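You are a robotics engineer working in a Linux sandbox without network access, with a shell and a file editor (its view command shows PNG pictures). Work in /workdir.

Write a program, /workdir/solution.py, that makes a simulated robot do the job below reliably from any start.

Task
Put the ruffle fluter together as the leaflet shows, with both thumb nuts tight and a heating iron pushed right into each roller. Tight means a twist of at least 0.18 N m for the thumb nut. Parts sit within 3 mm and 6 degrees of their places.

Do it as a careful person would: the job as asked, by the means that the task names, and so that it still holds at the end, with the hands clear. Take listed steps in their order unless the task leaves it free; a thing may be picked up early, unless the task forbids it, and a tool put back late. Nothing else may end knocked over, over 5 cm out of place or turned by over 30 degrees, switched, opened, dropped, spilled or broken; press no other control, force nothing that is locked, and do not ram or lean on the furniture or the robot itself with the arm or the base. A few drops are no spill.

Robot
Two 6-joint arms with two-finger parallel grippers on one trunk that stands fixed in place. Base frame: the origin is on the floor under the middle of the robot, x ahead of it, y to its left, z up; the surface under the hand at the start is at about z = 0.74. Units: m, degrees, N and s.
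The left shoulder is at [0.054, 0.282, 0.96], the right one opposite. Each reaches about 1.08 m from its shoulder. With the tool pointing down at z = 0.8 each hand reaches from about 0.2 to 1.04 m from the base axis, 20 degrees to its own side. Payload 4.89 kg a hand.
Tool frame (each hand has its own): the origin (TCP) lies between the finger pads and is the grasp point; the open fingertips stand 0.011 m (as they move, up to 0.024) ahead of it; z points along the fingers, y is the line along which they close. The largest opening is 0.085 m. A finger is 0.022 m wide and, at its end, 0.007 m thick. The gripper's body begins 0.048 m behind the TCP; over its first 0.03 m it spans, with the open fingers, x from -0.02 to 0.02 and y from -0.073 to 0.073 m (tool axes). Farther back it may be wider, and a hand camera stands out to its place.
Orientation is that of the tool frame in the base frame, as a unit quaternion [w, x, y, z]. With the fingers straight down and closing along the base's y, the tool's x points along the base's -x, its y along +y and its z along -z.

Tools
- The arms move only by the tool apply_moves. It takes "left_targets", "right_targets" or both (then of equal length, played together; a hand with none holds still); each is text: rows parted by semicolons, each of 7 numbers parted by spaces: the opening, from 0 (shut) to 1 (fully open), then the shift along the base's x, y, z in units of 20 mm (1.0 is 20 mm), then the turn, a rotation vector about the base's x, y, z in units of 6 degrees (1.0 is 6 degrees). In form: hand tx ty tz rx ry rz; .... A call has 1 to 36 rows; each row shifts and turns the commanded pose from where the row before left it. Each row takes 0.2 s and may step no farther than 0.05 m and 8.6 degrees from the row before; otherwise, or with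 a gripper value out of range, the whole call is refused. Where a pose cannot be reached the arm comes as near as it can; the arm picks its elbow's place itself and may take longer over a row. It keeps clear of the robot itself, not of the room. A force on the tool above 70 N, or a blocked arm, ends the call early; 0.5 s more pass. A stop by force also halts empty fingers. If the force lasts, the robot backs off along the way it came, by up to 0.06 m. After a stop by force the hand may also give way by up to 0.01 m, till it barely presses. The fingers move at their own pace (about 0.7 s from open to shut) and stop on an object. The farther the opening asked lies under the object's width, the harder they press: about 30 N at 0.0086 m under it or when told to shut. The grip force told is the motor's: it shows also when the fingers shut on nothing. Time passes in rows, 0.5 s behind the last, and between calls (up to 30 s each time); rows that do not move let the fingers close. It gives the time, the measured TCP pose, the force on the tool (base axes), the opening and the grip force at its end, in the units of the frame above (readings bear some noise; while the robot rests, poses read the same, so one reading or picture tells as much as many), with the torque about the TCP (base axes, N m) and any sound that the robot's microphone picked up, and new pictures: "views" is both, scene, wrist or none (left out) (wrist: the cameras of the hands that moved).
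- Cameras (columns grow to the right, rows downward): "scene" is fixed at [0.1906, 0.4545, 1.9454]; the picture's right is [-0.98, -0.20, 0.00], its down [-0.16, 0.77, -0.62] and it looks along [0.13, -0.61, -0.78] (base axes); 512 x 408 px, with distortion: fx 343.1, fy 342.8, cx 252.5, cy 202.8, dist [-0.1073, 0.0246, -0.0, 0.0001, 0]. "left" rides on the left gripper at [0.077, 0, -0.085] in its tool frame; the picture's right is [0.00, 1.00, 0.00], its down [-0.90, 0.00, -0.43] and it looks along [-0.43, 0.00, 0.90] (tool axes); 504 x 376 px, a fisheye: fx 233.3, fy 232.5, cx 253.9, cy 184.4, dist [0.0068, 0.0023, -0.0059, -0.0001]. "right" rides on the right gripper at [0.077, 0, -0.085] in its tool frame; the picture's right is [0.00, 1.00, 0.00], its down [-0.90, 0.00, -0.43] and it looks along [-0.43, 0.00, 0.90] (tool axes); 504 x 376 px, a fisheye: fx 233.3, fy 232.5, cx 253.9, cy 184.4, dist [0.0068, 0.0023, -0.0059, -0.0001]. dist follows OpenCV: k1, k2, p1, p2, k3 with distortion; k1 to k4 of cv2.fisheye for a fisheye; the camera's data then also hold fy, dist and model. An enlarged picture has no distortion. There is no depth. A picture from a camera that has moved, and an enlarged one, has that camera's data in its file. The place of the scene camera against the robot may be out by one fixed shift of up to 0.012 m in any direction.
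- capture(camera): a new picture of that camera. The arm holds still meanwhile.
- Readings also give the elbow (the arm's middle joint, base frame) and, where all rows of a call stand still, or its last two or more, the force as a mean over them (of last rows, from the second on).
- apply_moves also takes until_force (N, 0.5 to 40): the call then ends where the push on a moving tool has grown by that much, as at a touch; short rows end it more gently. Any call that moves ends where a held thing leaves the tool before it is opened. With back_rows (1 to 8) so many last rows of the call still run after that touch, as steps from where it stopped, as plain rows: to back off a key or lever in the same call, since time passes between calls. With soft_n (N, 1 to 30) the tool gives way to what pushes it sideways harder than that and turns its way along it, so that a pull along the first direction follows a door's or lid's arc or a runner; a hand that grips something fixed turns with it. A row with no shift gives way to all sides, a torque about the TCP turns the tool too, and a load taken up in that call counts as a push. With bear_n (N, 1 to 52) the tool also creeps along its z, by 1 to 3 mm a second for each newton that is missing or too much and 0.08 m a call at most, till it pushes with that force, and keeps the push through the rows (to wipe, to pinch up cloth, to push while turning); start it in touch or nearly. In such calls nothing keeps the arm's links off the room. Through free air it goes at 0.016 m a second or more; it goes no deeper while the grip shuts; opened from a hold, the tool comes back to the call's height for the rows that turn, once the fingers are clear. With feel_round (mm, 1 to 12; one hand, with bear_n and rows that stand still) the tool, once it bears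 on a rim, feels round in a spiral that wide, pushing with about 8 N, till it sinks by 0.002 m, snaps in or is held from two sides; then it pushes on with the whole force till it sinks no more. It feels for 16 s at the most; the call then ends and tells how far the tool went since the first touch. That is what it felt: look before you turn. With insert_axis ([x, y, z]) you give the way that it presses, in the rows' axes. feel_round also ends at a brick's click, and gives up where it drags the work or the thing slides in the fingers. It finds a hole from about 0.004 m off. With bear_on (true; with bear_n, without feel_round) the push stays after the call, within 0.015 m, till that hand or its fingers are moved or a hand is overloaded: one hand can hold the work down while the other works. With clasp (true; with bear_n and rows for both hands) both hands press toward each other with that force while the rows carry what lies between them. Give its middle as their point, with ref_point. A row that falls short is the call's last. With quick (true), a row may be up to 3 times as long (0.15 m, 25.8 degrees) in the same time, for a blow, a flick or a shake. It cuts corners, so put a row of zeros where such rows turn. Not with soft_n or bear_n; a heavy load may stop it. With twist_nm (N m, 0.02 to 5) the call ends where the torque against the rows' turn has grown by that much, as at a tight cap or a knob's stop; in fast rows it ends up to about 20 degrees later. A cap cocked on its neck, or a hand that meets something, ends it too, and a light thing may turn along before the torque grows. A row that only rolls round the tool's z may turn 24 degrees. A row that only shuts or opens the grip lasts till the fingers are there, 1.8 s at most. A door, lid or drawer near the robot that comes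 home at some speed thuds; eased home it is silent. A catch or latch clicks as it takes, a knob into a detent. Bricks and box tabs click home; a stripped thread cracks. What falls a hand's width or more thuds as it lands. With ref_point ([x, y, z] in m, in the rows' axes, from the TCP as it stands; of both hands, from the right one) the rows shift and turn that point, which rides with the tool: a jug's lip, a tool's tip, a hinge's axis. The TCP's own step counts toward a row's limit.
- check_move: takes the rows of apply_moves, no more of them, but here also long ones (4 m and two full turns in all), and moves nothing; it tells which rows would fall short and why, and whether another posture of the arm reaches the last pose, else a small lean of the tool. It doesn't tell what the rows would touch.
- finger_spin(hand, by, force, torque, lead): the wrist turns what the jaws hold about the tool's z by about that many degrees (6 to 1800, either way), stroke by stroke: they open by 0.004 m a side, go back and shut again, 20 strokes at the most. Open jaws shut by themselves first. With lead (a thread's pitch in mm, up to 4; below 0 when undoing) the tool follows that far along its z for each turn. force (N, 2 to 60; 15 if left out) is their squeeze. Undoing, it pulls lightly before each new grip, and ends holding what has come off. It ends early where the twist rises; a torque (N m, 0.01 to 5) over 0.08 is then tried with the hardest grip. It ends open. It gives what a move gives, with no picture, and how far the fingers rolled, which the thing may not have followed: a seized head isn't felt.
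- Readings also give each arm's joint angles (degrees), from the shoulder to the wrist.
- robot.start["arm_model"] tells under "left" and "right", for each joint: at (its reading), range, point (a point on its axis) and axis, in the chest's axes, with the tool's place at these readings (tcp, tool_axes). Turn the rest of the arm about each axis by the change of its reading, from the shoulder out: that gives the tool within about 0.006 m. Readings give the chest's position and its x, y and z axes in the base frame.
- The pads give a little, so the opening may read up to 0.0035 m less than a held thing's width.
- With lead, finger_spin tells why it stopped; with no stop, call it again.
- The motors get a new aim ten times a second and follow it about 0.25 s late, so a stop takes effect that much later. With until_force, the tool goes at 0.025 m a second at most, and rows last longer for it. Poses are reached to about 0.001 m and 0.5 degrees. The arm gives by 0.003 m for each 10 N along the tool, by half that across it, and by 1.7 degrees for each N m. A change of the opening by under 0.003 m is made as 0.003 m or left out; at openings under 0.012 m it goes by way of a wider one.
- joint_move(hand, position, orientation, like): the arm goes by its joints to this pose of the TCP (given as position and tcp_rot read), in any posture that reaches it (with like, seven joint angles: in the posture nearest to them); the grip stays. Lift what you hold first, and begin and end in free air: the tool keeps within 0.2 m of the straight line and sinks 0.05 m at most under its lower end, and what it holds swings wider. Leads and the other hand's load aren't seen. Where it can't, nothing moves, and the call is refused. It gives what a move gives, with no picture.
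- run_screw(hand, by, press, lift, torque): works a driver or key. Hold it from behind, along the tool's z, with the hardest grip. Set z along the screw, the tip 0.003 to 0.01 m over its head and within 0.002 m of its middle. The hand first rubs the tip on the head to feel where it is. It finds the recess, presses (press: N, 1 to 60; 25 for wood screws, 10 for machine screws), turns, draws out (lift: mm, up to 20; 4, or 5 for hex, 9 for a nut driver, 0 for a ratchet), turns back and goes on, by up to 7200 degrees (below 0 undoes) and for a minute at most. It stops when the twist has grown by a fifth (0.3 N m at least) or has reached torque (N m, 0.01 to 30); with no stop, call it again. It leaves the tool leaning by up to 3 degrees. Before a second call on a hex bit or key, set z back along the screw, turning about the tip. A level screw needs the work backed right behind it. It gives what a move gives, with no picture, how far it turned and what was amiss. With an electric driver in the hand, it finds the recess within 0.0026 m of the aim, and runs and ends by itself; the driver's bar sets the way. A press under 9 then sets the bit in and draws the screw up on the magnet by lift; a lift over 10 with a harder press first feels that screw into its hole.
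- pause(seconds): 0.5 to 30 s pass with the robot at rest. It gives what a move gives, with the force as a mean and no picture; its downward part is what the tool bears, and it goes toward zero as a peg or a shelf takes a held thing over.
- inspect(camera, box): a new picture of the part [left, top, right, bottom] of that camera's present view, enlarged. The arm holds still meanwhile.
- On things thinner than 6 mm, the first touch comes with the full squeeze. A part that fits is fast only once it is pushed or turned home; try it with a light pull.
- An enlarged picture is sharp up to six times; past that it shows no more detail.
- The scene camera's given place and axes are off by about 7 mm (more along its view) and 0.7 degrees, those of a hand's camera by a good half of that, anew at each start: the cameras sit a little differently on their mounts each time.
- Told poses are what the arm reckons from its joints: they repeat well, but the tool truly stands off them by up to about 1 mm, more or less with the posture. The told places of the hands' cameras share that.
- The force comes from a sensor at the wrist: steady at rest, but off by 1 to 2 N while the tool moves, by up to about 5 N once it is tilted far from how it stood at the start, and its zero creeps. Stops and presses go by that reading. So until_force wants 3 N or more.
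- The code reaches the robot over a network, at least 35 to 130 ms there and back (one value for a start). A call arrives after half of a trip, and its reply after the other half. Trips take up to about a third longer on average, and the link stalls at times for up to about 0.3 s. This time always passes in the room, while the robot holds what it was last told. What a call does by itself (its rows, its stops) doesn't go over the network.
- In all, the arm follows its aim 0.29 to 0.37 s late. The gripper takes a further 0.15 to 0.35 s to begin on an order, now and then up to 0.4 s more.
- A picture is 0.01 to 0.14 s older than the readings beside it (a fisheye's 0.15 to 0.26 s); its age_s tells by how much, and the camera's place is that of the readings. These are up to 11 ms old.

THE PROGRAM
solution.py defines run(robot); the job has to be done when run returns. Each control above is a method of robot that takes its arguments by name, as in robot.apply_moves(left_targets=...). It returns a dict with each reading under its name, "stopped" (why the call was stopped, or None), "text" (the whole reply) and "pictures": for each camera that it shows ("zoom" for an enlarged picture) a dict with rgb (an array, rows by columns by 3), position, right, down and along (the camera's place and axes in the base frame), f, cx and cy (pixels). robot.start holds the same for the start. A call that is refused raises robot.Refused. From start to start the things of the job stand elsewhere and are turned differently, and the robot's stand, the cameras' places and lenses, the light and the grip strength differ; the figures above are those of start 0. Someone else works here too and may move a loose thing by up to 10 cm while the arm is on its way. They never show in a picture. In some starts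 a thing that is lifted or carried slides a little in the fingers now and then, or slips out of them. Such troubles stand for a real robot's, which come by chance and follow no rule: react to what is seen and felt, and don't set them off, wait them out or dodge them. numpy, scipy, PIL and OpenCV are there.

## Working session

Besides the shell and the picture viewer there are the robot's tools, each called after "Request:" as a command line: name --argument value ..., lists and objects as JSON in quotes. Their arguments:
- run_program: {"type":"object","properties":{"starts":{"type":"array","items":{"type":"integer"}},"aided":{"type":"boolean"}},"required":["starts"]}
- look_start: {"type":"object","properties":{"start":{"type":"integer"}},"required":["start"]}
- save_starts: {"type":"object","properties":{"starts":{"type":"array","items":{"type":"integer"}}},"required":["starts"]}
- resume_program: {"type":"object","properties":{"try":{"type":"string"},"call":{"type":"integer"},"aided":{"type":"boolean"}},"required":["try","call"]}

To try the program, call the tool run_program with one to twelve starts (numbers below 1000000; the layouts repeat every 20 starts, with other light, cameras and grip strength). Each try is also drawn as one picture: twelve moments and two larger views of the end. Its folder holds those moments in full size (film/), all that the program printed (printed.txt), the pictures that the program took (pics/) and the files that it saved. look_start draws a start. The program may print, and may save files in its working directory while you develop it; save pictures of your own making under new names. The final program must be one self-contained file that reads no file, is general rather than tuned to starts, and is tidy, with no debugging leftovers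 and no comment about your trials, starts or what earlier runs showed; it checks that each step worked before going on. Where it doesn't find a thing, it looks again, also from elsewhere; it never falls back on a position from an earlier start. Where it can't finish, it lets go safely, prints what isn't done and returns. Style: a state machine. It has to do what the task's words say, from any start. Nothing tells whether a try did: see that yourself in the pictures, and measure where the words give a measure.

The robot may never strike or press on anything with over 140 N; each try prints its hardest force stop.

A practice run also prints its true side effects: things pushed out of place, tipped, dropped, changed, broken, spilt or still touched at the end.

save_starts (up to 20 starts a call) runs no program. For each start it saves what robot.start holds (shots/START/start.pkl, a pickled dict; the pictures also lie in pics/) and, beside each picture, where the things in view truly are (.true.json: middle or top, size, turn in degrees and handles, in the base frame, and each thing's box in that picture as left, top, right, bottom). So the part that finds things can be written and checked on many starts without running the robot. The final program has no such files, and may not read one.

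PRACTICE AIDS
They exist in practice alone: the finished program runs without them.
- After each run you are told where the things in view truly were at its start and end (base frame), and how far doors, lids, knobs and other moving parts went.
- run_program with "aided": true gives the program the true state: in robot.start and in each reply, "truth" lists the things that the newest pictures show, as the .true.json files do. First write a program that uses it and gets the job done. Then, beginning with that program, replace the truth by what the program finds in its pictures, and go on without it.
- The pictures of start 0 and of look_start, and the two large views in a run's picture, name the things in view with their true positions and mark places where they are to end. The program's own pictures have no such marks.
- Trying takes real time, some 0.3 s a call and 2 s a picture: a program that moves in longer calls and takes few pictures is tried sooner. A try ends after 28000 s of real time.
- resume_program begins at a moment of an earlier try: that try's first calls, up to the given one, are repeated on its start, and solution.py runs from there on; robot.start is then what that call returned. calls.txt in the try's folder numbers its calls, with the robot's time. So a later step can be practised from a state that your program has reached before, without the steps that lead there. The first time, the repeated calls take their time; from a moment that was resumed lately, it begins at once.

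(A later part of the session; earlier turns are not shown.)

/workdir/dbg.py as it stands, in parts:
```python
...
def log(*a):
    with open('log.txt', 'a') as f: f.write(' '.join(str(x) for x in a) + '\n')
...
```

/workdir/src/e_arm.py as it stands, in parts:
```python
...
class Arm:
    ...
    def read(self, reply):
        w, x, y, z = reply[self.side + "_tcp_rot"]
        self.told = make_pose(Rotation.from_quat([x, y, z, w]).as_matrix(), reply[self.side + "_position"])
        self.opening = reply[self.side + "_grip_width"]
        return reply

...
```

Request:
run_program --starts '[104,108,110,111,113,114,115,117,118,119,105,103]' --aided true

```text
start 104: the simulator could not run this start; take another

start 108: the program ran to its end; ended at 2126 s after 1154 calls; force stops 0; side effects: none; picture: runs/023_start108/film.png
truly, at the start (base frame, m): half bearing middle [0.727, 0.143, 0.748], turned 121.0 degrees; half bearing middle [0.645, 0.22, 0.748], turned -97.0 degrees; double bearing middle [0.578, 0.011, 0.755], turned 17.0 degrees; rubber buffer middle [0.999, 0.3, 0.747], turned -43.0 degrees; half bearing middle [0.698, 0.271, 0.748], turned 18.0 degrees; half bearing middle [0.546, 0.114, 0.748], turned -81.0 degrees; double bearing middle [0.723, 0.4, 0.755], turned 175.0 degrees; rubber buffer middle [0.832, 0.14, 0.747], turned -17.0 degrees; crank roller middle [0.602, -0.16, 0.755], turned 80.0 degrees; plain roller middle [0.842, -0.177, 0.784], turned -105.0 degrees; heating iron middle [0.897, -0.177, 0.774], turned -105.0 degrees; heating iron middle [0.941, -0.189, 0.774], turned -105.0 degrees; fluter yoke middle [0.918, 0.19, 0.753], turned 78.0 degrees; feed block middle [0.842, 0.048, 0.767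], turned 125.0 degrees; thumb nut middle [0.9, -0.031, 0.748], turned 4.0 degrees; thumb nut middle [0.825, -0.06, 0.748], turned 46.0 degrees
truly, at the end (base frame, m): half bearing middle [0.75, -0.028, 0.782], turned -90.0 degrees; half bearing middle [0.75, 0.088, 0.828], turned -90.0 degrees; double bearing middle [0.75, 0.088, 0.805], turned 90.0 degrees; rubber buffer middle [0.634, 0.186, 0.747], turned 180.0 degrees; half bearing middle [0.75, 0.088, 0.782], turned -90.0 degrees; half bearing middle [0.75, -0.028, 0.828], turned 90.0 degrees; double bearing middle [0.75, -0.028, 0.805], turned 90.0 degrees; rubber buffer middle [0.75, 0.088, 0.843], turned -90.0 degrees; crank roller middle [0.751, 0.01, 0.779], turned -90.0 degrees; plain roller middle [0.75, 0.03, 0.82], turned -90.0 degrees; heating iron middle [0.896, -0.176, 0.774], turned -105.0 degrees; heating iron middle [0.94, -0.188, 0.774], turned -106.0 degrees; fluter yoke middle [0.918, 0.19, 0.753], turned 78.0 degrees; feed block middle [0.842, 0.048, 0.767], turned 125.0 degrees; thumb nut middle [0.922, -0.025, 0.748], turned -14.0 degrees; thumb nut middle [0.842, -0.062, 0.752], turned 82.0 degrees
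CARRY: dropped on purpose
CARRY: dropped on purpose
CARRY: dropped on purpose
CHECK: the rubber buffer is not to be seen in its place
INSERT: the rubber buffer does not go in
INSERT: the rubber buffer does not go in
INSERT: the rubber buffer does not go in
INSERT: the rubber buffer does not go in
INSERT: the rubber buffer does not go in
Not done: left rubber buffer, right rubber buffer, yoke, left thumb nut, right thumb nut, feed block, lower heating iron, upper heating iron
calls 1154 views 230 clock 2126.3 real 3678

start 110: the simulator could not run this start; take another

start 111: the program ran to its end; ended at 2082 s after 914 calls; force stops 0; side effects: none; picture: runs/023_start111/film.png
truly, at the start (base frame, m): half bearing middle [0.698, 0.143, 0.748], turned -180.0 degrees; half bearing middle [0.563, 0.083, 0.748], turned -104.0 degrees; double bearing middle [0.719, 0.204, 0.755], turned -142.0 degrees; rubber buffer middle [0.554, -0.073, 0.747], turned -153.0 degrees; half bearing middle [0.678, 0.261, 0.748], turned 99.0 degrees; half bearing middle [0.632, 0.057, 0.748], turned -113.0 degrees; double bearing middle [0.66, -0.032, 0.755], turned 96.0 degrees; rubber buffer middle [0.795, 0.266, 0.747], turned 69.0 degrees; crank roller middle [0.711, -0.353, 0.755], turned -87.0 degrees; plain roller middle [0.836, -0.314, 0.784], turned -89.0 degrees; heating iron middle [0.889, -0.298, 0.774], turned -89.0 degrees; heating iron middle [0.934, -0.297, 0.774], turned -89.0 degrees; fluter yoke middle [0.849, 0.145, 0.753], turned 36.0 degrees; feed block middle [0.609, -0.268, 0.767], turned 83.0 degrees; thumb nut middle [0.823, -0.132, 0.748], turned -118.0 degrees; thumb nut middle [0.855, -0.187, 0.748], turned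 -25.0 degrees
truly, at the end (base frame, m): half bearing middle [0.75, -0.062, 0.782], turned 90.0 degrees; half bearing middle [0.563, 0.083, 0.748], turned -104.0 degrees; double bearing middle [0.75, -0.178, 0.805], turned 91.0 degrees; rubber buffer middle [0.554, -0.073, 0.747], turned -153.0 degrees; half bearing middle [0.75, -0.178, 0.782], turned -90.0 degrees; half bearing middle [0.632, 0.057, 0.748], turned -113.0 degrees; double bearing middle [0.75, -0.062, 0.805], turned -90.0 degrees; rubber buffer middle [0.795, 0.266, 0.747], turned 69.0 degrees; crank roller middle [0.75, -0.14, 0.779], turned -90.0 degrees; plain roller middle [0.75, -0.119, 0.827], turned -90.0 degrees; heating iron middle [0.889, -0.298, 0.774], turned -89.0 degrees; heating iron middle [0.934, -0.297, 0.774], turned -89.0 degrees; fluter yoke middle [0.849, 0.145, 0.753], turned 36.0 degrees; feed block middle [0.609, -0.268, 0.767], turned 83.0 degrees; thumb nut middle [0.725, 0.065, 0.748], turned 14.0 degrees; thumb nut middle [0.855, -0.187, 0.748], turned -25.0 degrees
CARRY: dropped on purpose
CARRY: dropped on purpose
CARRY: dropped on purpose
CHOOSE: the plain roller cannot be taken where it lies
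CHOOSE: no plain roller is to be seen
CHOOSE: no plain roller is to be seen
CHOOSE: no plain roller is to be seen
CHOOSE: the plain roller cannot be taken where it lies
CHOOSE: no plain roller is to be seen
CHOOSE: the plain roller cannot be taken where it lies
Not done: plain roller, left upper half bearing, right upper half bearing, left rubber buffer, right rubber buffer, yoke, left thumb nut, right thumb nut, feed block, lower heating iron, upper heating iron
calls 914 views 256 clock 2082.0 real 3548

start 113: the program ran to its end; ended at 2938 s after 1118 calls; force stops 0; side effects: none; picture: runs/023_start113/film.png
truly, at the start (base frame, m): half bearing middle [0.61, 0.285, 0.748], turned 72.0 degrees; half bearing middle [0.593, 0.027, 0.748], turned -66.0 degrees; double bearing middle [0.832, 0.124, 0.755], turned -46.0 degrees; rubber buffer middle [0.682, 0.217, 0.747], turned -134.0 degrees; half bearing middle [0.746, 0.256, 0.748], turned -124.0 degrees; half bearing middle [0.677, 0.054, 0.748], turned -118.0 degrees; double bearing middle [0.497, 0.064, 0.755], turned 135.0 degrees; rubber buffer middle [0.931, 0.29, 0.747], turned -26.0 degrees; crank roller middle [0.538, -0.174, 0.755], turned -29.0 degrees; plain roller middle [0.837, -0.281, 0.784], turned -95.0 degrees; heating iron middle [0.891, -0.271, 0.774], turned -95.0 degrees; heating iron middle [0.935, -0.275, 0.774], turned -95.0 degrees; fluter yoke middle [0.755, 0.14, 0.753], turned -80.0 degrees; feed block middle [0.88, -0.022, 0.767], turned 172.0 degrees; thumb nut middle [0.831, -0.137, 0.748], turned 145.0 degrees; thumb nut middle [0.902, -0.1, 0.748], turned -2.0 degrees
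truly, at the end (base frame, m): half bearing middle [0.75, -0.128, 0.782], turned -90.0 degrees; half bearing middle [0.75, -0.012, 0.828], turned -90.0 degrees; double bearing middle [0.75, -0.012, 0.805], turned 90.0 degrees; rubber buffer middle [0.75, -0.012, 0.842], turned 90.0 degrees; half bearing middle [0.75, -0.012, 0.782], turned -90.0 degrees; half bearing middle [0.75, -0.128, 0.828], turned -90.0 degrees; double bearing middle [0.75, -0.128, 0.805], turned 90.0 degrees; rubber buffer middle [0.75, -0.128, 0.843], turned -90.0 degrees; crank roller middle [0.75, -0.091, 0.779], turned -90.0 degrees; plain roller middle [0.75, -0.07, 0.819], turned -90.0 degrees; heating iron middle [0.816, -0.073, 0.746], turned -94.0 degrees; heating iron middle [0.75, -0.036, 0.789], turned -90.0 degrees; fluter yoke middle [0.751, -0.069, 0.863], turned 90.0 degrees; feed block middle [0.705, -0.071, 0.779], turned -90.0 degrees; thumb nut middle [0.769, -0.012, 0.864], turned 34.0 degrees; thumb nut middle [0.769, -0.128, 0.864], turned -174.0 degrees
PICK: the double bearing is not where it was seen
CARRY: dropped on purpose
CARRY: dropped on purpose
CARRY: dropped on purpose
CARRY: dropped on purpose
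CHOOSE: the heating iron cannot be taken where it lies
CHOOSE: the heating iron cannot be taken where it lies
CHOOSE: the heating iron cannot be taken where it lies
CHOOSE: the heating iron cannot be taken where it lies
CHOOSE: the heating iron cannot be taken where it lies
CHOOSE: the heating iron cannot be taken where it lies
CHOOSE: the heating iron cannot be taken where it lies
CHOOSE: the heating iron cannot be taken where it lies
Not done: upper heating iron
calls 1118 views 278 clock 2938.3 real 4273

start 114: the simulator could not run this start; take another

start 115: the program ran to its end; ended at 2189 s after 887 calls; force stops 0; side effects: none; picture: runs/023_start115/film.png
truly, at the start (base frame, m): half bearing middle [0.484, 0.015, 0.748], turned -138.0 degrees; half bearing middle [0.59, -0.038, 0.748], turned -83.0 degrees; double bearing middle [0.75, 0.023, 0.755], turned 156.0 degrees; rubber buffer middle [0.595, -0.099, 0.747], turned 138.0 degrees; half bearing middle [0.662, 0.06, 0.748], turned 175.0 degrees; half bearing middle [0.604, 0.0, 0.748], turned -92.0 degrees; double bearing middle [0.681, -0.002, 0.755], turned 112.0 degrees; rubber buffer middle [0.599, 0.16, 0.747], turned 39.0 degrees; crank roller middle [0.499, -0.172, 0.755], turned 99.0 degrees; plain roller middle [0.792, -0.322, 0.784], turned -72.0 degrees; heating iron middle [0.837, -0.291, 0.774], turned -72.0 degrees; heating iron middle [0.88, -0.276, 0.774], turned -72.0 degrees; fluter yoke middle [0.853, 0.128, 0.753], turned -115.0 degrees; feed block middle [0.837, -0.013, 0.767], turned -115.0 degrees; thumb nut middle [0.847, -0.097, 0.748], turned -63.0 degrees; thumb nut middle [0.83, -0.156, 0.748], turned -100.0 degrees
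truly, at the end (base frame, m): 
PICK: the double bearing is not where it was seen
CARRY: dropped on purpose
CARRY: dropped on purpose
CARRY: the right hand was stopped: stopped in row 5 (right hand): the held thing left the tool; the commanded pose is now the measured one
CARRY: dropped on purpose
CARRY: dropped on purpose
CARRY: dropped on purpose
CARRY: dropped on purpose
INSERT: the feed block does not go in
PICK: the feed block is not where it was seen
PICK: the feed block is not where it was seen
PICK: the feed block is not where it was seen
PICK: the feed block is not where it was seen
PICK: the feed block is not where it was seen
PICK: the feed block is not where it was seen
Not done: feed block, lower heating iron, upper heating iron
calls 887 views 188 clock 2188.6 real 3507

start 117: the program ran to its end; ended at 1831 s after 857 calls; force stops 0; side effects: none; picture: runs/023_start117/film.png
truly, at the start (base frame, m): half bearing middle [0.649, 0.346, 0.748], turned -16.0 degrees; half bearing middle [0.635, 0.133, 0.748], turned -90.0 degrees; double bearing middle [0.53, 0.065, 0.755], turned 73.0 degrees; rubber buffer middle [0.418, 0.287, 0.747], turned -133.0 degrees; half bearing middle [0.761, 0.067, 0.748], turned -161.0 degrees; half bearing middle [0.654, 0.187, 0.748], turned -67.0 degrees; double bearing middle [0.603, 0.322, 0.755], turned -159.0 degrees; rubber buffer middle [0.651, 0.407, 0.747], turned -62.0 degrees; crank roller middle [0.624, -0.086, 0.761], turned 68.0 degrees; plain roller middle [0.792, -0.207, 0.784], turned -107.0 degrees; heating iron middle [0.847, -0.209, 0.774], turned -107.0 degrees; heating iron middle [0.89, -0.222, 0.774], turned -107.0 degrees; fluter yoke middle [0.77, 0.23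, 0.753], turned 115.0 degrees; feed block middle [0.88, 0.195, 0.767], turned -100.0 degrees; thumb nut middle [0.847, -0.067, 0.748], turned 66.0 degrees; thumb nut middle [0.767, -0.06, 0.748], turned 5.0 degrees
truly, at the end (base frame, m): half bearing middle [0.7, 0.088, 0.782], turned 90.0 degrees; half bearing middle [0.7, 0.088, 0.828], turned -90.0 degrees; double bearing middle [0.7, 0.088, 0.805], turned 90.0 degrees; rubber buffer middle [0.418, 0.287, 0.747], turned -133.0 degrees; half bearing middle [0.761, 0.067, 0.748], turned -161.0 degrees; half bearing middle [0.7, -0.028, 0.782], turned 90.0 degrees; double bearing middle [0.7, -0.028, 0.805], turned -90.0 degrees; rubber buffer middle [0.651, 0.407, 0.747], turned -62.0 degrees; crank roller middle [0.7, 0.011, 0.779], turned -90.0 degrees; plain roller middle [0.7, 0.031, 0.82], turned -90.0 degrees; heating iron middle [0.847, -0.209, 0.774], turned -107.0 degrees; heating iron middle [0.89, -0.222, 0.774], turned -107.0 degrees; fluter yoke middle [0.77, 0.23, 0.753], turned 115.0 degrees; feed block middle [0.88, 0.195, 0.767], turned -100.0 degrees; thumb nut middle [0.847, -0.067, 0.748], turned 66.0 degrees; thumb nut middle [0.767, -0.06, 0.748], turned 5.0 degrees
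SURVEY: the frame does not show clearly enough to measure it
SURVEY: the frame does not show clearly enough to measure it
CARRY: dropped on purpose
CHOOSE: the half bearing cannot be taken where it lies
CHOOSE: the half bearing cannot be taken where it lies
CHOOSE: the half bearing cannot be taken where it lies
CHOOSE: the half bearing cannot be taken where it lies
CHOOSE: the half bearing cannot be taken where it lies
CHOOSE: the half bearing cannot be taken where it lies
CHOOSE: the half bearing cannot be taken where it lies
CHOOSE: the half bearing cannot be taken where it lies
Not done: right upper half bearing, left rubber buffer, right rubber buffer, yoke, left thumb nut, right thumb nut, feed block, lower heating iron, upper heating iron
calls 857 views 234 clock 1830.5 real 3243

start 118: the program ran to its end; ended at 1684 s after 758 calls; force stops 0; side effects: none; picture: runs/023_start118/film.png
truly, at the start (base frame, m): half bearing middle [0.688, 0.146, 0.748], turned 106.0 degrees; half bearing middle [0.437, 0.299, 0.748], turned -92.0 degrees; double bearing middle [0.693, 0.22, 0.755], turned -115.0 degrees; rubber buffer middle [0.77, 0.475, 0.747], turned 50.0 degrees; half bearing middle [0.641, 0.251, 0.748], turned -59.0 degrees; half bearing middle [0.411, 0.123, 0.748], turned -114.0 degrees; double bearing middle [0.707, 0.098, 0.755], turned -124.0 degrees; rubber buffer middle [0.566, 0.368, 0.747], turned -6.0 degrees; crank roller middle [0.455, -0.107, 0.755], turned 125.0 degrees; plain roller middle [0.69, -0.167, 0.784], turned -86.0 degrees; heating iron middle [0.742, -0.148, 0.774], turned -86.0 degrees; heating iron middle [0.787, -0.145, 0.774], turned -86.0 degrees; fluter yoke middle [0.715, 0.355,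 0.753], turned -128.0 degrees; feed block middle [0.761, 0.221, 0.767], turned -94.0 degrees; thumb nut middle [0.772, 0.048, 0.748], turned 145.0 degrees; thumb nut middle [0.668, -0.001, 0.748], turned 49.0 degrees
truly, at the end (base frame, m): half bearing middle [0.6, 0.022, 0.828], turned -89.0 degrees; half bearing middle [0.6, 0.138, 0.828], turned -90.0 degrees; double bearing middle [0.6, 0.138, 0.805], turned -90.0 degrees; rubber buffer middle [0.6, 0.139, 0.843], turned 90.0 degrees; half bearing middle [0.6, 0.139, 0.782], turned 90.0 degrees; half bearing middle [0.6, 0.022, 0.782], turned 90.0 degrees; double bearing middle [0.6, 0.022, 0.805], turned 90.0 degrees; rubber buffer middle [0.6, 0.023, 0.843], turned 90.0 degrees; crank roller middle [0.599, 0.059, 0.779], turned -90.0 degrees; plain roller middle [0.6, 0.079, 0.819], turned 90.0 degrees; heating iron middle [0.6, 0.114, 0.789], turned -90.0 degrees; heating iron middle [0.6, 0.114, 0.819], turned -90.0 degrees; fluter yoke middle [0.6, 0.081, 0.863], turned 90.0 degrees; feed block middle [0.555, 0.08, 0.779], turned -90.0 degrees; thumb nut middle [0.619, 0.138, 0.864], turned 9.0 degrees; thumb nut middle [0.619, 0.022, 0.864], turned -70.0 degrees
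CARRY: dropped on purpose
CARRY: dropped on purpose
PICK: the half bearing is not where it was seen
CARRY: dropped on purpose
CARRY: the right hand was stopped: stopped in row 4 (right hand): the held thing left the tool; the commanded pose is now the measured one
CARRY: dropped on purpose
The fluter is put together.
calls 758 views 150 clock 1683.8 real 3113

start 119: the program ran to its end; ended at 2439 s after 969 calls; force stops 0; side effects: none; picture: runs/023_start119/film.png
truly, at the start (base frame, m): half bearing middle [0.703, 0.032, 0.748], turned -23.0 degrees; half bearing middle [0.509, 0.108, 0.748], turned -88.0 degrees; double bearing middle [0.427, 0.264, 0.755], turned 1.0 degrees; rubber buffer middle [0.557, 0.127, 0.747], turned 96.0 degrees; half bearing middle [0.543, -0.047, 0.748], turned -101.0 degrees; half bearing middle [0.462, -0.001, 0.748], turned -55.0 degrees; double bearing middle [0.728, -0.068, 0.755], turned 20.0 degrees; rubber buffer middle [0.599, 0.279, 0.747], turned -125.0 degrees; crank roller middle [0.56, -0.269, 0.755], turned -45.0 degrees; plain roller middle [0.741, -0.3, 0.784], turned -92.0 degrees; heating iron middle [0.795, -0.287, 0.774], turned -92.0 degrees; heating iron middle [0.84, -0.289, 0.774], turned -92.0 degrees; fluter yoke middle [0.724, 0.193, 0.753], turned -121.0 degrees; feed block middle [0.851, 0.216, 0.767], turned -145.0 degrees; thumb nut middle [0.832, 0.071, 0.748], turned 24.0 degrees; thumb nut middle [0.838, -0.037, 0.748], turned 38.0 degrees
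truly, at the end (base frame, m): half bearing middle [0.65, -0.128, 0.782], turned 90.0 degrees; half bearing middle [0.65, -0.128, 0.828], turned 90.0 degrees; double bearing middle [0.65, -0.012, 0.805], turned -90.0 degrees; rubber buffer middle [0.65, -0.012, 0.843], turned 90.0 degrees; half bearing middle [0.65, -0.012, 0.782], turned -90.0 degrees; half bearing middle [0.65, -0.012, 0.828], turned -90.0 degrees; double bearing middle [0.65, -0.128, 0.805], turned 90.0 degrees; rubber buffer middle [0.65, -0.128, 0.843], turned -90.0 degrees; crank roller middle [0.649, -0.091, 0.779], turned -90.0 degrees; plain roller middle [0.65, -0.071, 0.819], turned -90.0 degrees; heating iron middle [0.65, -0.036, 0.819], turned -90.0 degrees; heating iron middle [0.65, -0.036, 0.789], turned -90.0 degrees; fluter yoke middle [0.651, -0.069, 0.863], turned 90.0 degrees; feed block middle [0.605, -0.07, 0.779], turned -90.0 degrees; thumb nut middle [0.669, -0.128, 0.864], turned 20.0 degrees; thumb nut middle [0.669, -0.012, 0.864], turned -159.0 degrees
CARRY: dropped on purpose
CARRY: dropped on purpose
CARRY: dropped on purpose
PICK: the right hand was stopped: stopped in row 4 (right hand): the held thing left the tool; the commanded pose is now the measured one
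CARRY: dropped on purpose
CARRY: dropped on purpose
CARRY: dropped on purpose
CARRY: dropped on purpose
CARRY: dropped on purpose
The fluter is put together.
calls 969 views 188 clock 2439.2 real 4056

start 105: the program ran to its end; ended at 1839 s after 748 calls; force stops 0; side effects: none; picture: runs/023_start105/film.png
truly, at the start (base frame, m): half bearing middle [0.403, 0.314, 0.748], turned -15.0 degrees; half bearing middle [0.616, 0.113, 0.748], turned -109.0 degrees; double bearing middle [0.393, 0.109, 0.755], turned 73.0 degrees; rubber buffer middle [0.634, 0.281, 0.747], turned 153.0 degrees; half bearing middle [0.465, 0.193, 0.748], turned 141.0 degrees; half bearing middle [0.412, -0.033, 0.748], turned -124.0 degrees; double bearing middle [0.709, 0.268, 0.755], turned -109.0 degrees; rubber buffer middle [0.76, -0.059, 0.747], turned 61.0 degrees; crank roller middle [0.444, -0.249, 0.763], turned -58.0 degrees; plain roller middle [0.574, -0.318, 0.784], turned -90.0 degrees; heating iron middle [0.627, -0.302, 0.774], turned -90.0 degrees; heating iron middle [0.672, -0.302, 0.774], turned -90.0 degrees; fluter yoke middle [0.73, 0.149, 0.753], turned 23.0 degrees; feed block middle [0.703, 0.028, 0.767], turned -29.0 degrees; thumb nut middle [0.692, -0.131, 0.748], turned -20.0 degrees; thumb nut middle [0.612, -0.197, 0.748], turned 126.0 degrees
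truly, at the end (base frame, m): half bearing middle [0.6, -0.128, 0.782], turned -90.0 degrees; half bearing middle [0.6, -0.128, 0.828], turned -90.0 degrees; double bearing middle [0.6, -0.012, 0.805], turned -90.0 degrees; rubber buffer middle [0.6, -0.128, 0.843], turned -90.0 degrees; half bearing middle [0.6, -0.012, 0.782], turned -90.0 degrees; half bearing middle [0.6, -0.012, 0.828], turned -90.0 degrees; double bearing middle [0.6, -0.128, 0.805], turned 90.0 degrees; rubber buffer middle [0.6, -0.012, 0.843], turned -90.0 degrees; crank roller middle [0.6, -0.091, 0.779], turned -90.0 degrees; plain roller middle [0.6, -0.071, 0.819], turned 90.0 degrees; heating iron middle [0.6, -0.036, 0.819], turned -90.0 degrees; heating iron middle [0.6, -0.036, 0.789], turned -90.0 degrees; fluter yoke middle [0.6, -0.069, 0.863], turned -90.0 degrees; feed block middle [0.555, -0.07, 0.779], turned -90.0 degrees; thumb nut middle [0.619, -0.012, 0.864], turned 171.0 degrees; thumb nut middle [0.619, -0.128, 0.864], turned 123.0 degrees
CARRY: dropped on purpose
CARRY: dropped on purpose
PICK: the rubber buffer is not where it was seen
The fluter is put together.
calls 748 views 152 clock 1839.2 real 3380

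start 103: the simulator could not run this start; take another
```

```bash
cd /workdir; ls runs | grep 023; for s in 104 110 114 103; do ls runs/023_start$s 2>/dev/null | head -5; tail -3 runs/023_start$s/log.txt 2>/dev/null| cut -c1-200; done; cat > drops.py <<'E'
import sys,glob,re
for d in sorted(sum([glob.glob(f'runs/{p}*') for p in sys.argv[1:]],[])):
    try: L=open(d+'/log.txt').read().split('\n')
    except: continue
    for i,l in enumerate(L):
        if 'DROP' in l or 'left the tool' in l and '!!!' in l:
            out=[]; views=0
            for m in L[i+1:]:
                if m.startswith('SEEK'): out.append('v'+m.split()[4])
                if m.startswith('SURVEY'): out.append('SURVEY')
                if 'last loose' in m: out.append(m[14:])
                if m.startswith('CHOOSE'): break
            print(d[5:],l.strip()[:45] if 'DROP' in l else 'slip','|',' '.join(out).replace(', ',' '))
E
python3 drops.py 023
```

```text
023_start103
023_start104
023_start105
023_start108
023_start110
023_start111
023_start113
023_start114
023_start115
023_start117
023_start118
023_start119
log.txt
pics
printed.txt
solution.py
start.pkl
   examine 24 plain roller [0.686, -0.101, 0.77] 0.8 -> crank roller [0.687, -0.12, 0.76] [0.1, -0.01, 1.0] 0.8
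   examine 26 plain roller [0.844, -0.232, 0.77] 0.78 -> plain roller [0.842, -0.233, 0.786] [0.0, 0.05, 1.0] 0.82
   examine 28 heating iron [0.941, -0.225, 0.774] 0.72 -> heating iron [0.94, -0.225, 0.774] [-0.01, -0.0, 1.0] 0.66
log.txt
pics
printed.txt
solution.py
start.pkl
SURVEY call 0 view 0 t 0 
   examine 24 plain roller [0.648, -0.101, 0.77] 0.8 -> crank roller [0.668, -0.099, 0.755] [0.16, -0.01, 0.99] 0.87
   examine 26 plain roller [0.643, -0.249, 0.77] 0.74 -> plain roller [0.643, -0.248, 0.786] [0.0, -0.03, 1.0] 0.8
log.txt
pics
printed.txt
solution.py
start.pkl
   examine 24 plain roller [0.828, -0.301, 0.769] 0.76 -> plain roller [0.827, -0.303, 0.785] [-0.0, 0.04, 1.0] 0.79
   examine 26 plain roller [0.641, -0.289, 0.77] 0.63 -> crank roller [0.628, -0.302, 0.756] [0.16, 0.06, 0.99] 0.76
   examine 28 heating iron [0.925, -0.295, 0.774] 0.73 -> heating iron [0.926, -0.294, 0.773] [-0.01, -0.0, 1.0] 0.7
log.txt
pics
printed.txt
solution.py
start.pkl
SURVEY call 0 view 0 t 0 
   examine 24 plain roller [0.657, -0.254, 0.77] 0.75 -> crank roller [0.651, -0.271, 0.776] [-0.01, 0.0, 1.0] 0.79
023_start105 DROP double bearing at [-122.0, 50.0, 144.0] | v62 double bearing [0.5699 0.0368 0.7492] up [1.0 -0.0 -0.0] q 0.92
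023_start105 DROP plain roller at [217.0, -22.0, 175.0] | v84 plain roller [0.5694 -0.3161 0.7852] up [-0.0 -0.19 0.98] q 0.79
023_start108 DROP half bearing at [-101.0, -21.0, 141.0] | v38 half bearing [0.72 0.2149 0.7498] up [1.0 0.0 -0.0] q 0.82
023_start108 DROP plain roller at [35.0, 16.0, 175.0] | v68 plain roller [0.8814 -0.0997 0.7547] up [-0.0 0.03 1.0] q 0.8
023_start108 DROP half bearing at [139.0, -51.0, 135.0] | v106 half bearing [0.6637 -0.1715 0.7501] up [1.0 0.0 -0.0] q 0.79
023_start111 DROP half bearing at [-162.0, -36.0, 126.0] | v38 half bearing [0.7431 0.0426 0.748] up [-0.0 0.0 1.0] q 0.76
023_start111 DROP double bearing at [-167.0, -13.0, 104.0] | v52 double bearing [0.723 0.0589 0.7498] up [1.0 -0.0 0.0] q 0.81
023_start111 DROP plain roller at [0.0, -0.0, 109.0] | v74 plain roller [0.7546 -0.1241 0.7618] up [-0.1 0.02 0.99] q 0.59
023_start113 DROP half bearing at [58.0, -0.0, 156.0] | v79 half bearing [0.7495 -0.1285 0.8282] up [-0.0 0.01 -1.0] q 1.0
023_start113 DROP thumb nut at [46.0, 74.0, 131.0] | v110 thumb nut [0.8354 -0.1136 0.7477] up [0.0 -0.0 1.0] q 0.88
023_start113 DROP feed block at [1.0, -46.0, 42.0] | v119 feed block [0.6362 -0.0753 0.7554] up [0.0 1.0 0.01] q 0.81
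023_start113 DROP heating iron at [-79.0, 44.0, 173.0] | v130 heating iron [0.8156 -0.0746 0.7465] up [-0.03 -0.0 1.0] q 0.71
023_start115 DROP double bearing at [23.0, -5.0, 153.0] | v57 double bearing [0.5699 -0.1755 0.7503] up [1.0 -0.01 0.0] q 0.79
023_start115 DROP plain roller at [67.0, 30.0, 175.0] | v80 plain roller [0.7572 -0.2162 0.7552] up [-0.0 0.01 1.0] q 0.87
023_start115 slip | v87 plain roller [0.7658 -0.2204 0.7551] up [0.0 -0.04 1.0] q 0.83
023_start115 DROP half bearing at [-69.0, -55.0, 144.0] | v98 half bearing [0.5906 -0.04 0.748] up [-0.0 -0.0 -1.0] q 0.88
023_start115 DROP rubber buffer at [-254.0, -89.0, 52.0] | v112 rubber buffer [0.5935 0.1559 0.747] up [-0.0 0.0 1.0] q 0.88
023_start115 DROP rubber buffer at [2.0, -75.0, 118.0] | v121 rubber buffer [0.5767 -0.0938 0.747] up [-0.0 0.0 1.0] q 0.91
023_start115 DROP feed block at [-88.0, 107.0, 168.0] | v145 feed block [0.8544 -0.0169 0.7547] up [0.0 1.0 0.01] q 0.64
023_start117 DROP half bearing at [-166.0, -137.0, 58.0] | v76 half bearing [0.5784 0.1574 0.7469] up [1.0 -0.0 0.0] q 0.66
023_start118 DROP half bearing at [-103.0, 16.0, 139.0] | v31 half bearing [0.623 0.205 0.7481] up [-0.0 0.0 1.0] q 0.78
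023_start118 DROP half bearing at [-21.0, 59.0, 133.0] | v40 half bearing [0.6808 0.1166 0.7482] up [-0.0 -0.0 -1.0] q 0.87
023_start118 DROP half bearing at [-7.0, 56.0, 147.0] | v82 half bearing [0.6832 0.11 0.7497] up [1.0 0.0 0.01] q 0.87
023_start118 slip | v98 half bearing [0.5183 -0.0997 0.7482] up [-0.0 0.0 -1.0] q 0.88
023_start118 DROP thumb nut at [82.0, 68.0, 140.0] | v127 thumb nut [0.6675 0.0004 0.7478] up [0.0 0.0 1.0] q 0.86
023_start119 DROP half bearing at [-58.0, 0.0, 140.0] | v31 half bearing [0.6426 0.0893 0.7493] up [1.0 0.01 0.0] q 0.9
023_start119 DROP double bearing at [10.0, 64.0, 138.0] | v65 double bearing [0.7169 -0.1848 0.7492] up [1.0 0.0 -0.0] q 0.82
023_start119 DROP half bearing at [-118.0, -70.0, 121.0] | v88 half bearing [0.4603 0.0808 0.7478] up [-0.0 -0.0 1.0] q 0.84
023_start119 slip | v92 half bearing [0.4641 0.0004 0.7478] up [0.0 -0.0 -1.0] q 0.91
023_start119 DROP half bearing at [-147.0, -197.0, 50.0] | v101 half bearing [0.4614 0.0556 0.7478] up [0.0 0.0 1.0] q 0.84
023_start119 DROP rubber buffer at [-58.0, -0.0, 140.0] | v116 rubber buffer [0.7004 0.1602 0.7587] up [0.0 0.0 1.0] q 0.8
023_start119 DROP yoke at [-152.0, 44.0, 142.0] | v139 yoke [0.7012 0.1088 0.7529] up [-0.0 -0.0 1.0] q 0.94
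023_start119 DROP heating iron at [-184.0, -0.0, 141.0] | v165 heating iron [0.6745 0.1209 0.7466] up [-0.03 0.01 1.0] q 0.74
023_start119 DROP heating iron at [-152.0, 18.0, 148.0] | v178 heating iron [0.6755 0.1162 0.7463] up [-0.03 0.01 1.0] q 0.75
```

```bash
cd /workdir; wc -l src/*.py; cat dbg_opts.py; ls runs | tail -30
```

```text
   95 src/a_geom.py
  136 src/b_shape.py
  177 src/c_parts.py
  144 src/cc_kinds.py
  333 src/d_view.py
  170 src/e_arm.py
  227 src/f_scene.py
  247 src/ff_survey.py
  150 src/g_plan.py
  303 src/h_job.py
 1982 total
DBG.update(most_time=5000, drop=0.3)
015_start0
016_start0
017_start0
018_start0
019_start1
019_start2
019_start3
019_start6
020_start3
021_start2
022_start23
022_start24
022_start25
022_start27
022_start28
022_start29
022_start32
022_start36
023_start103
023_start104
023_start105
023_start108
023_start110
023_start111
023_start113
023_start114
023_start115
023_start117
023_start118
023_start119
```

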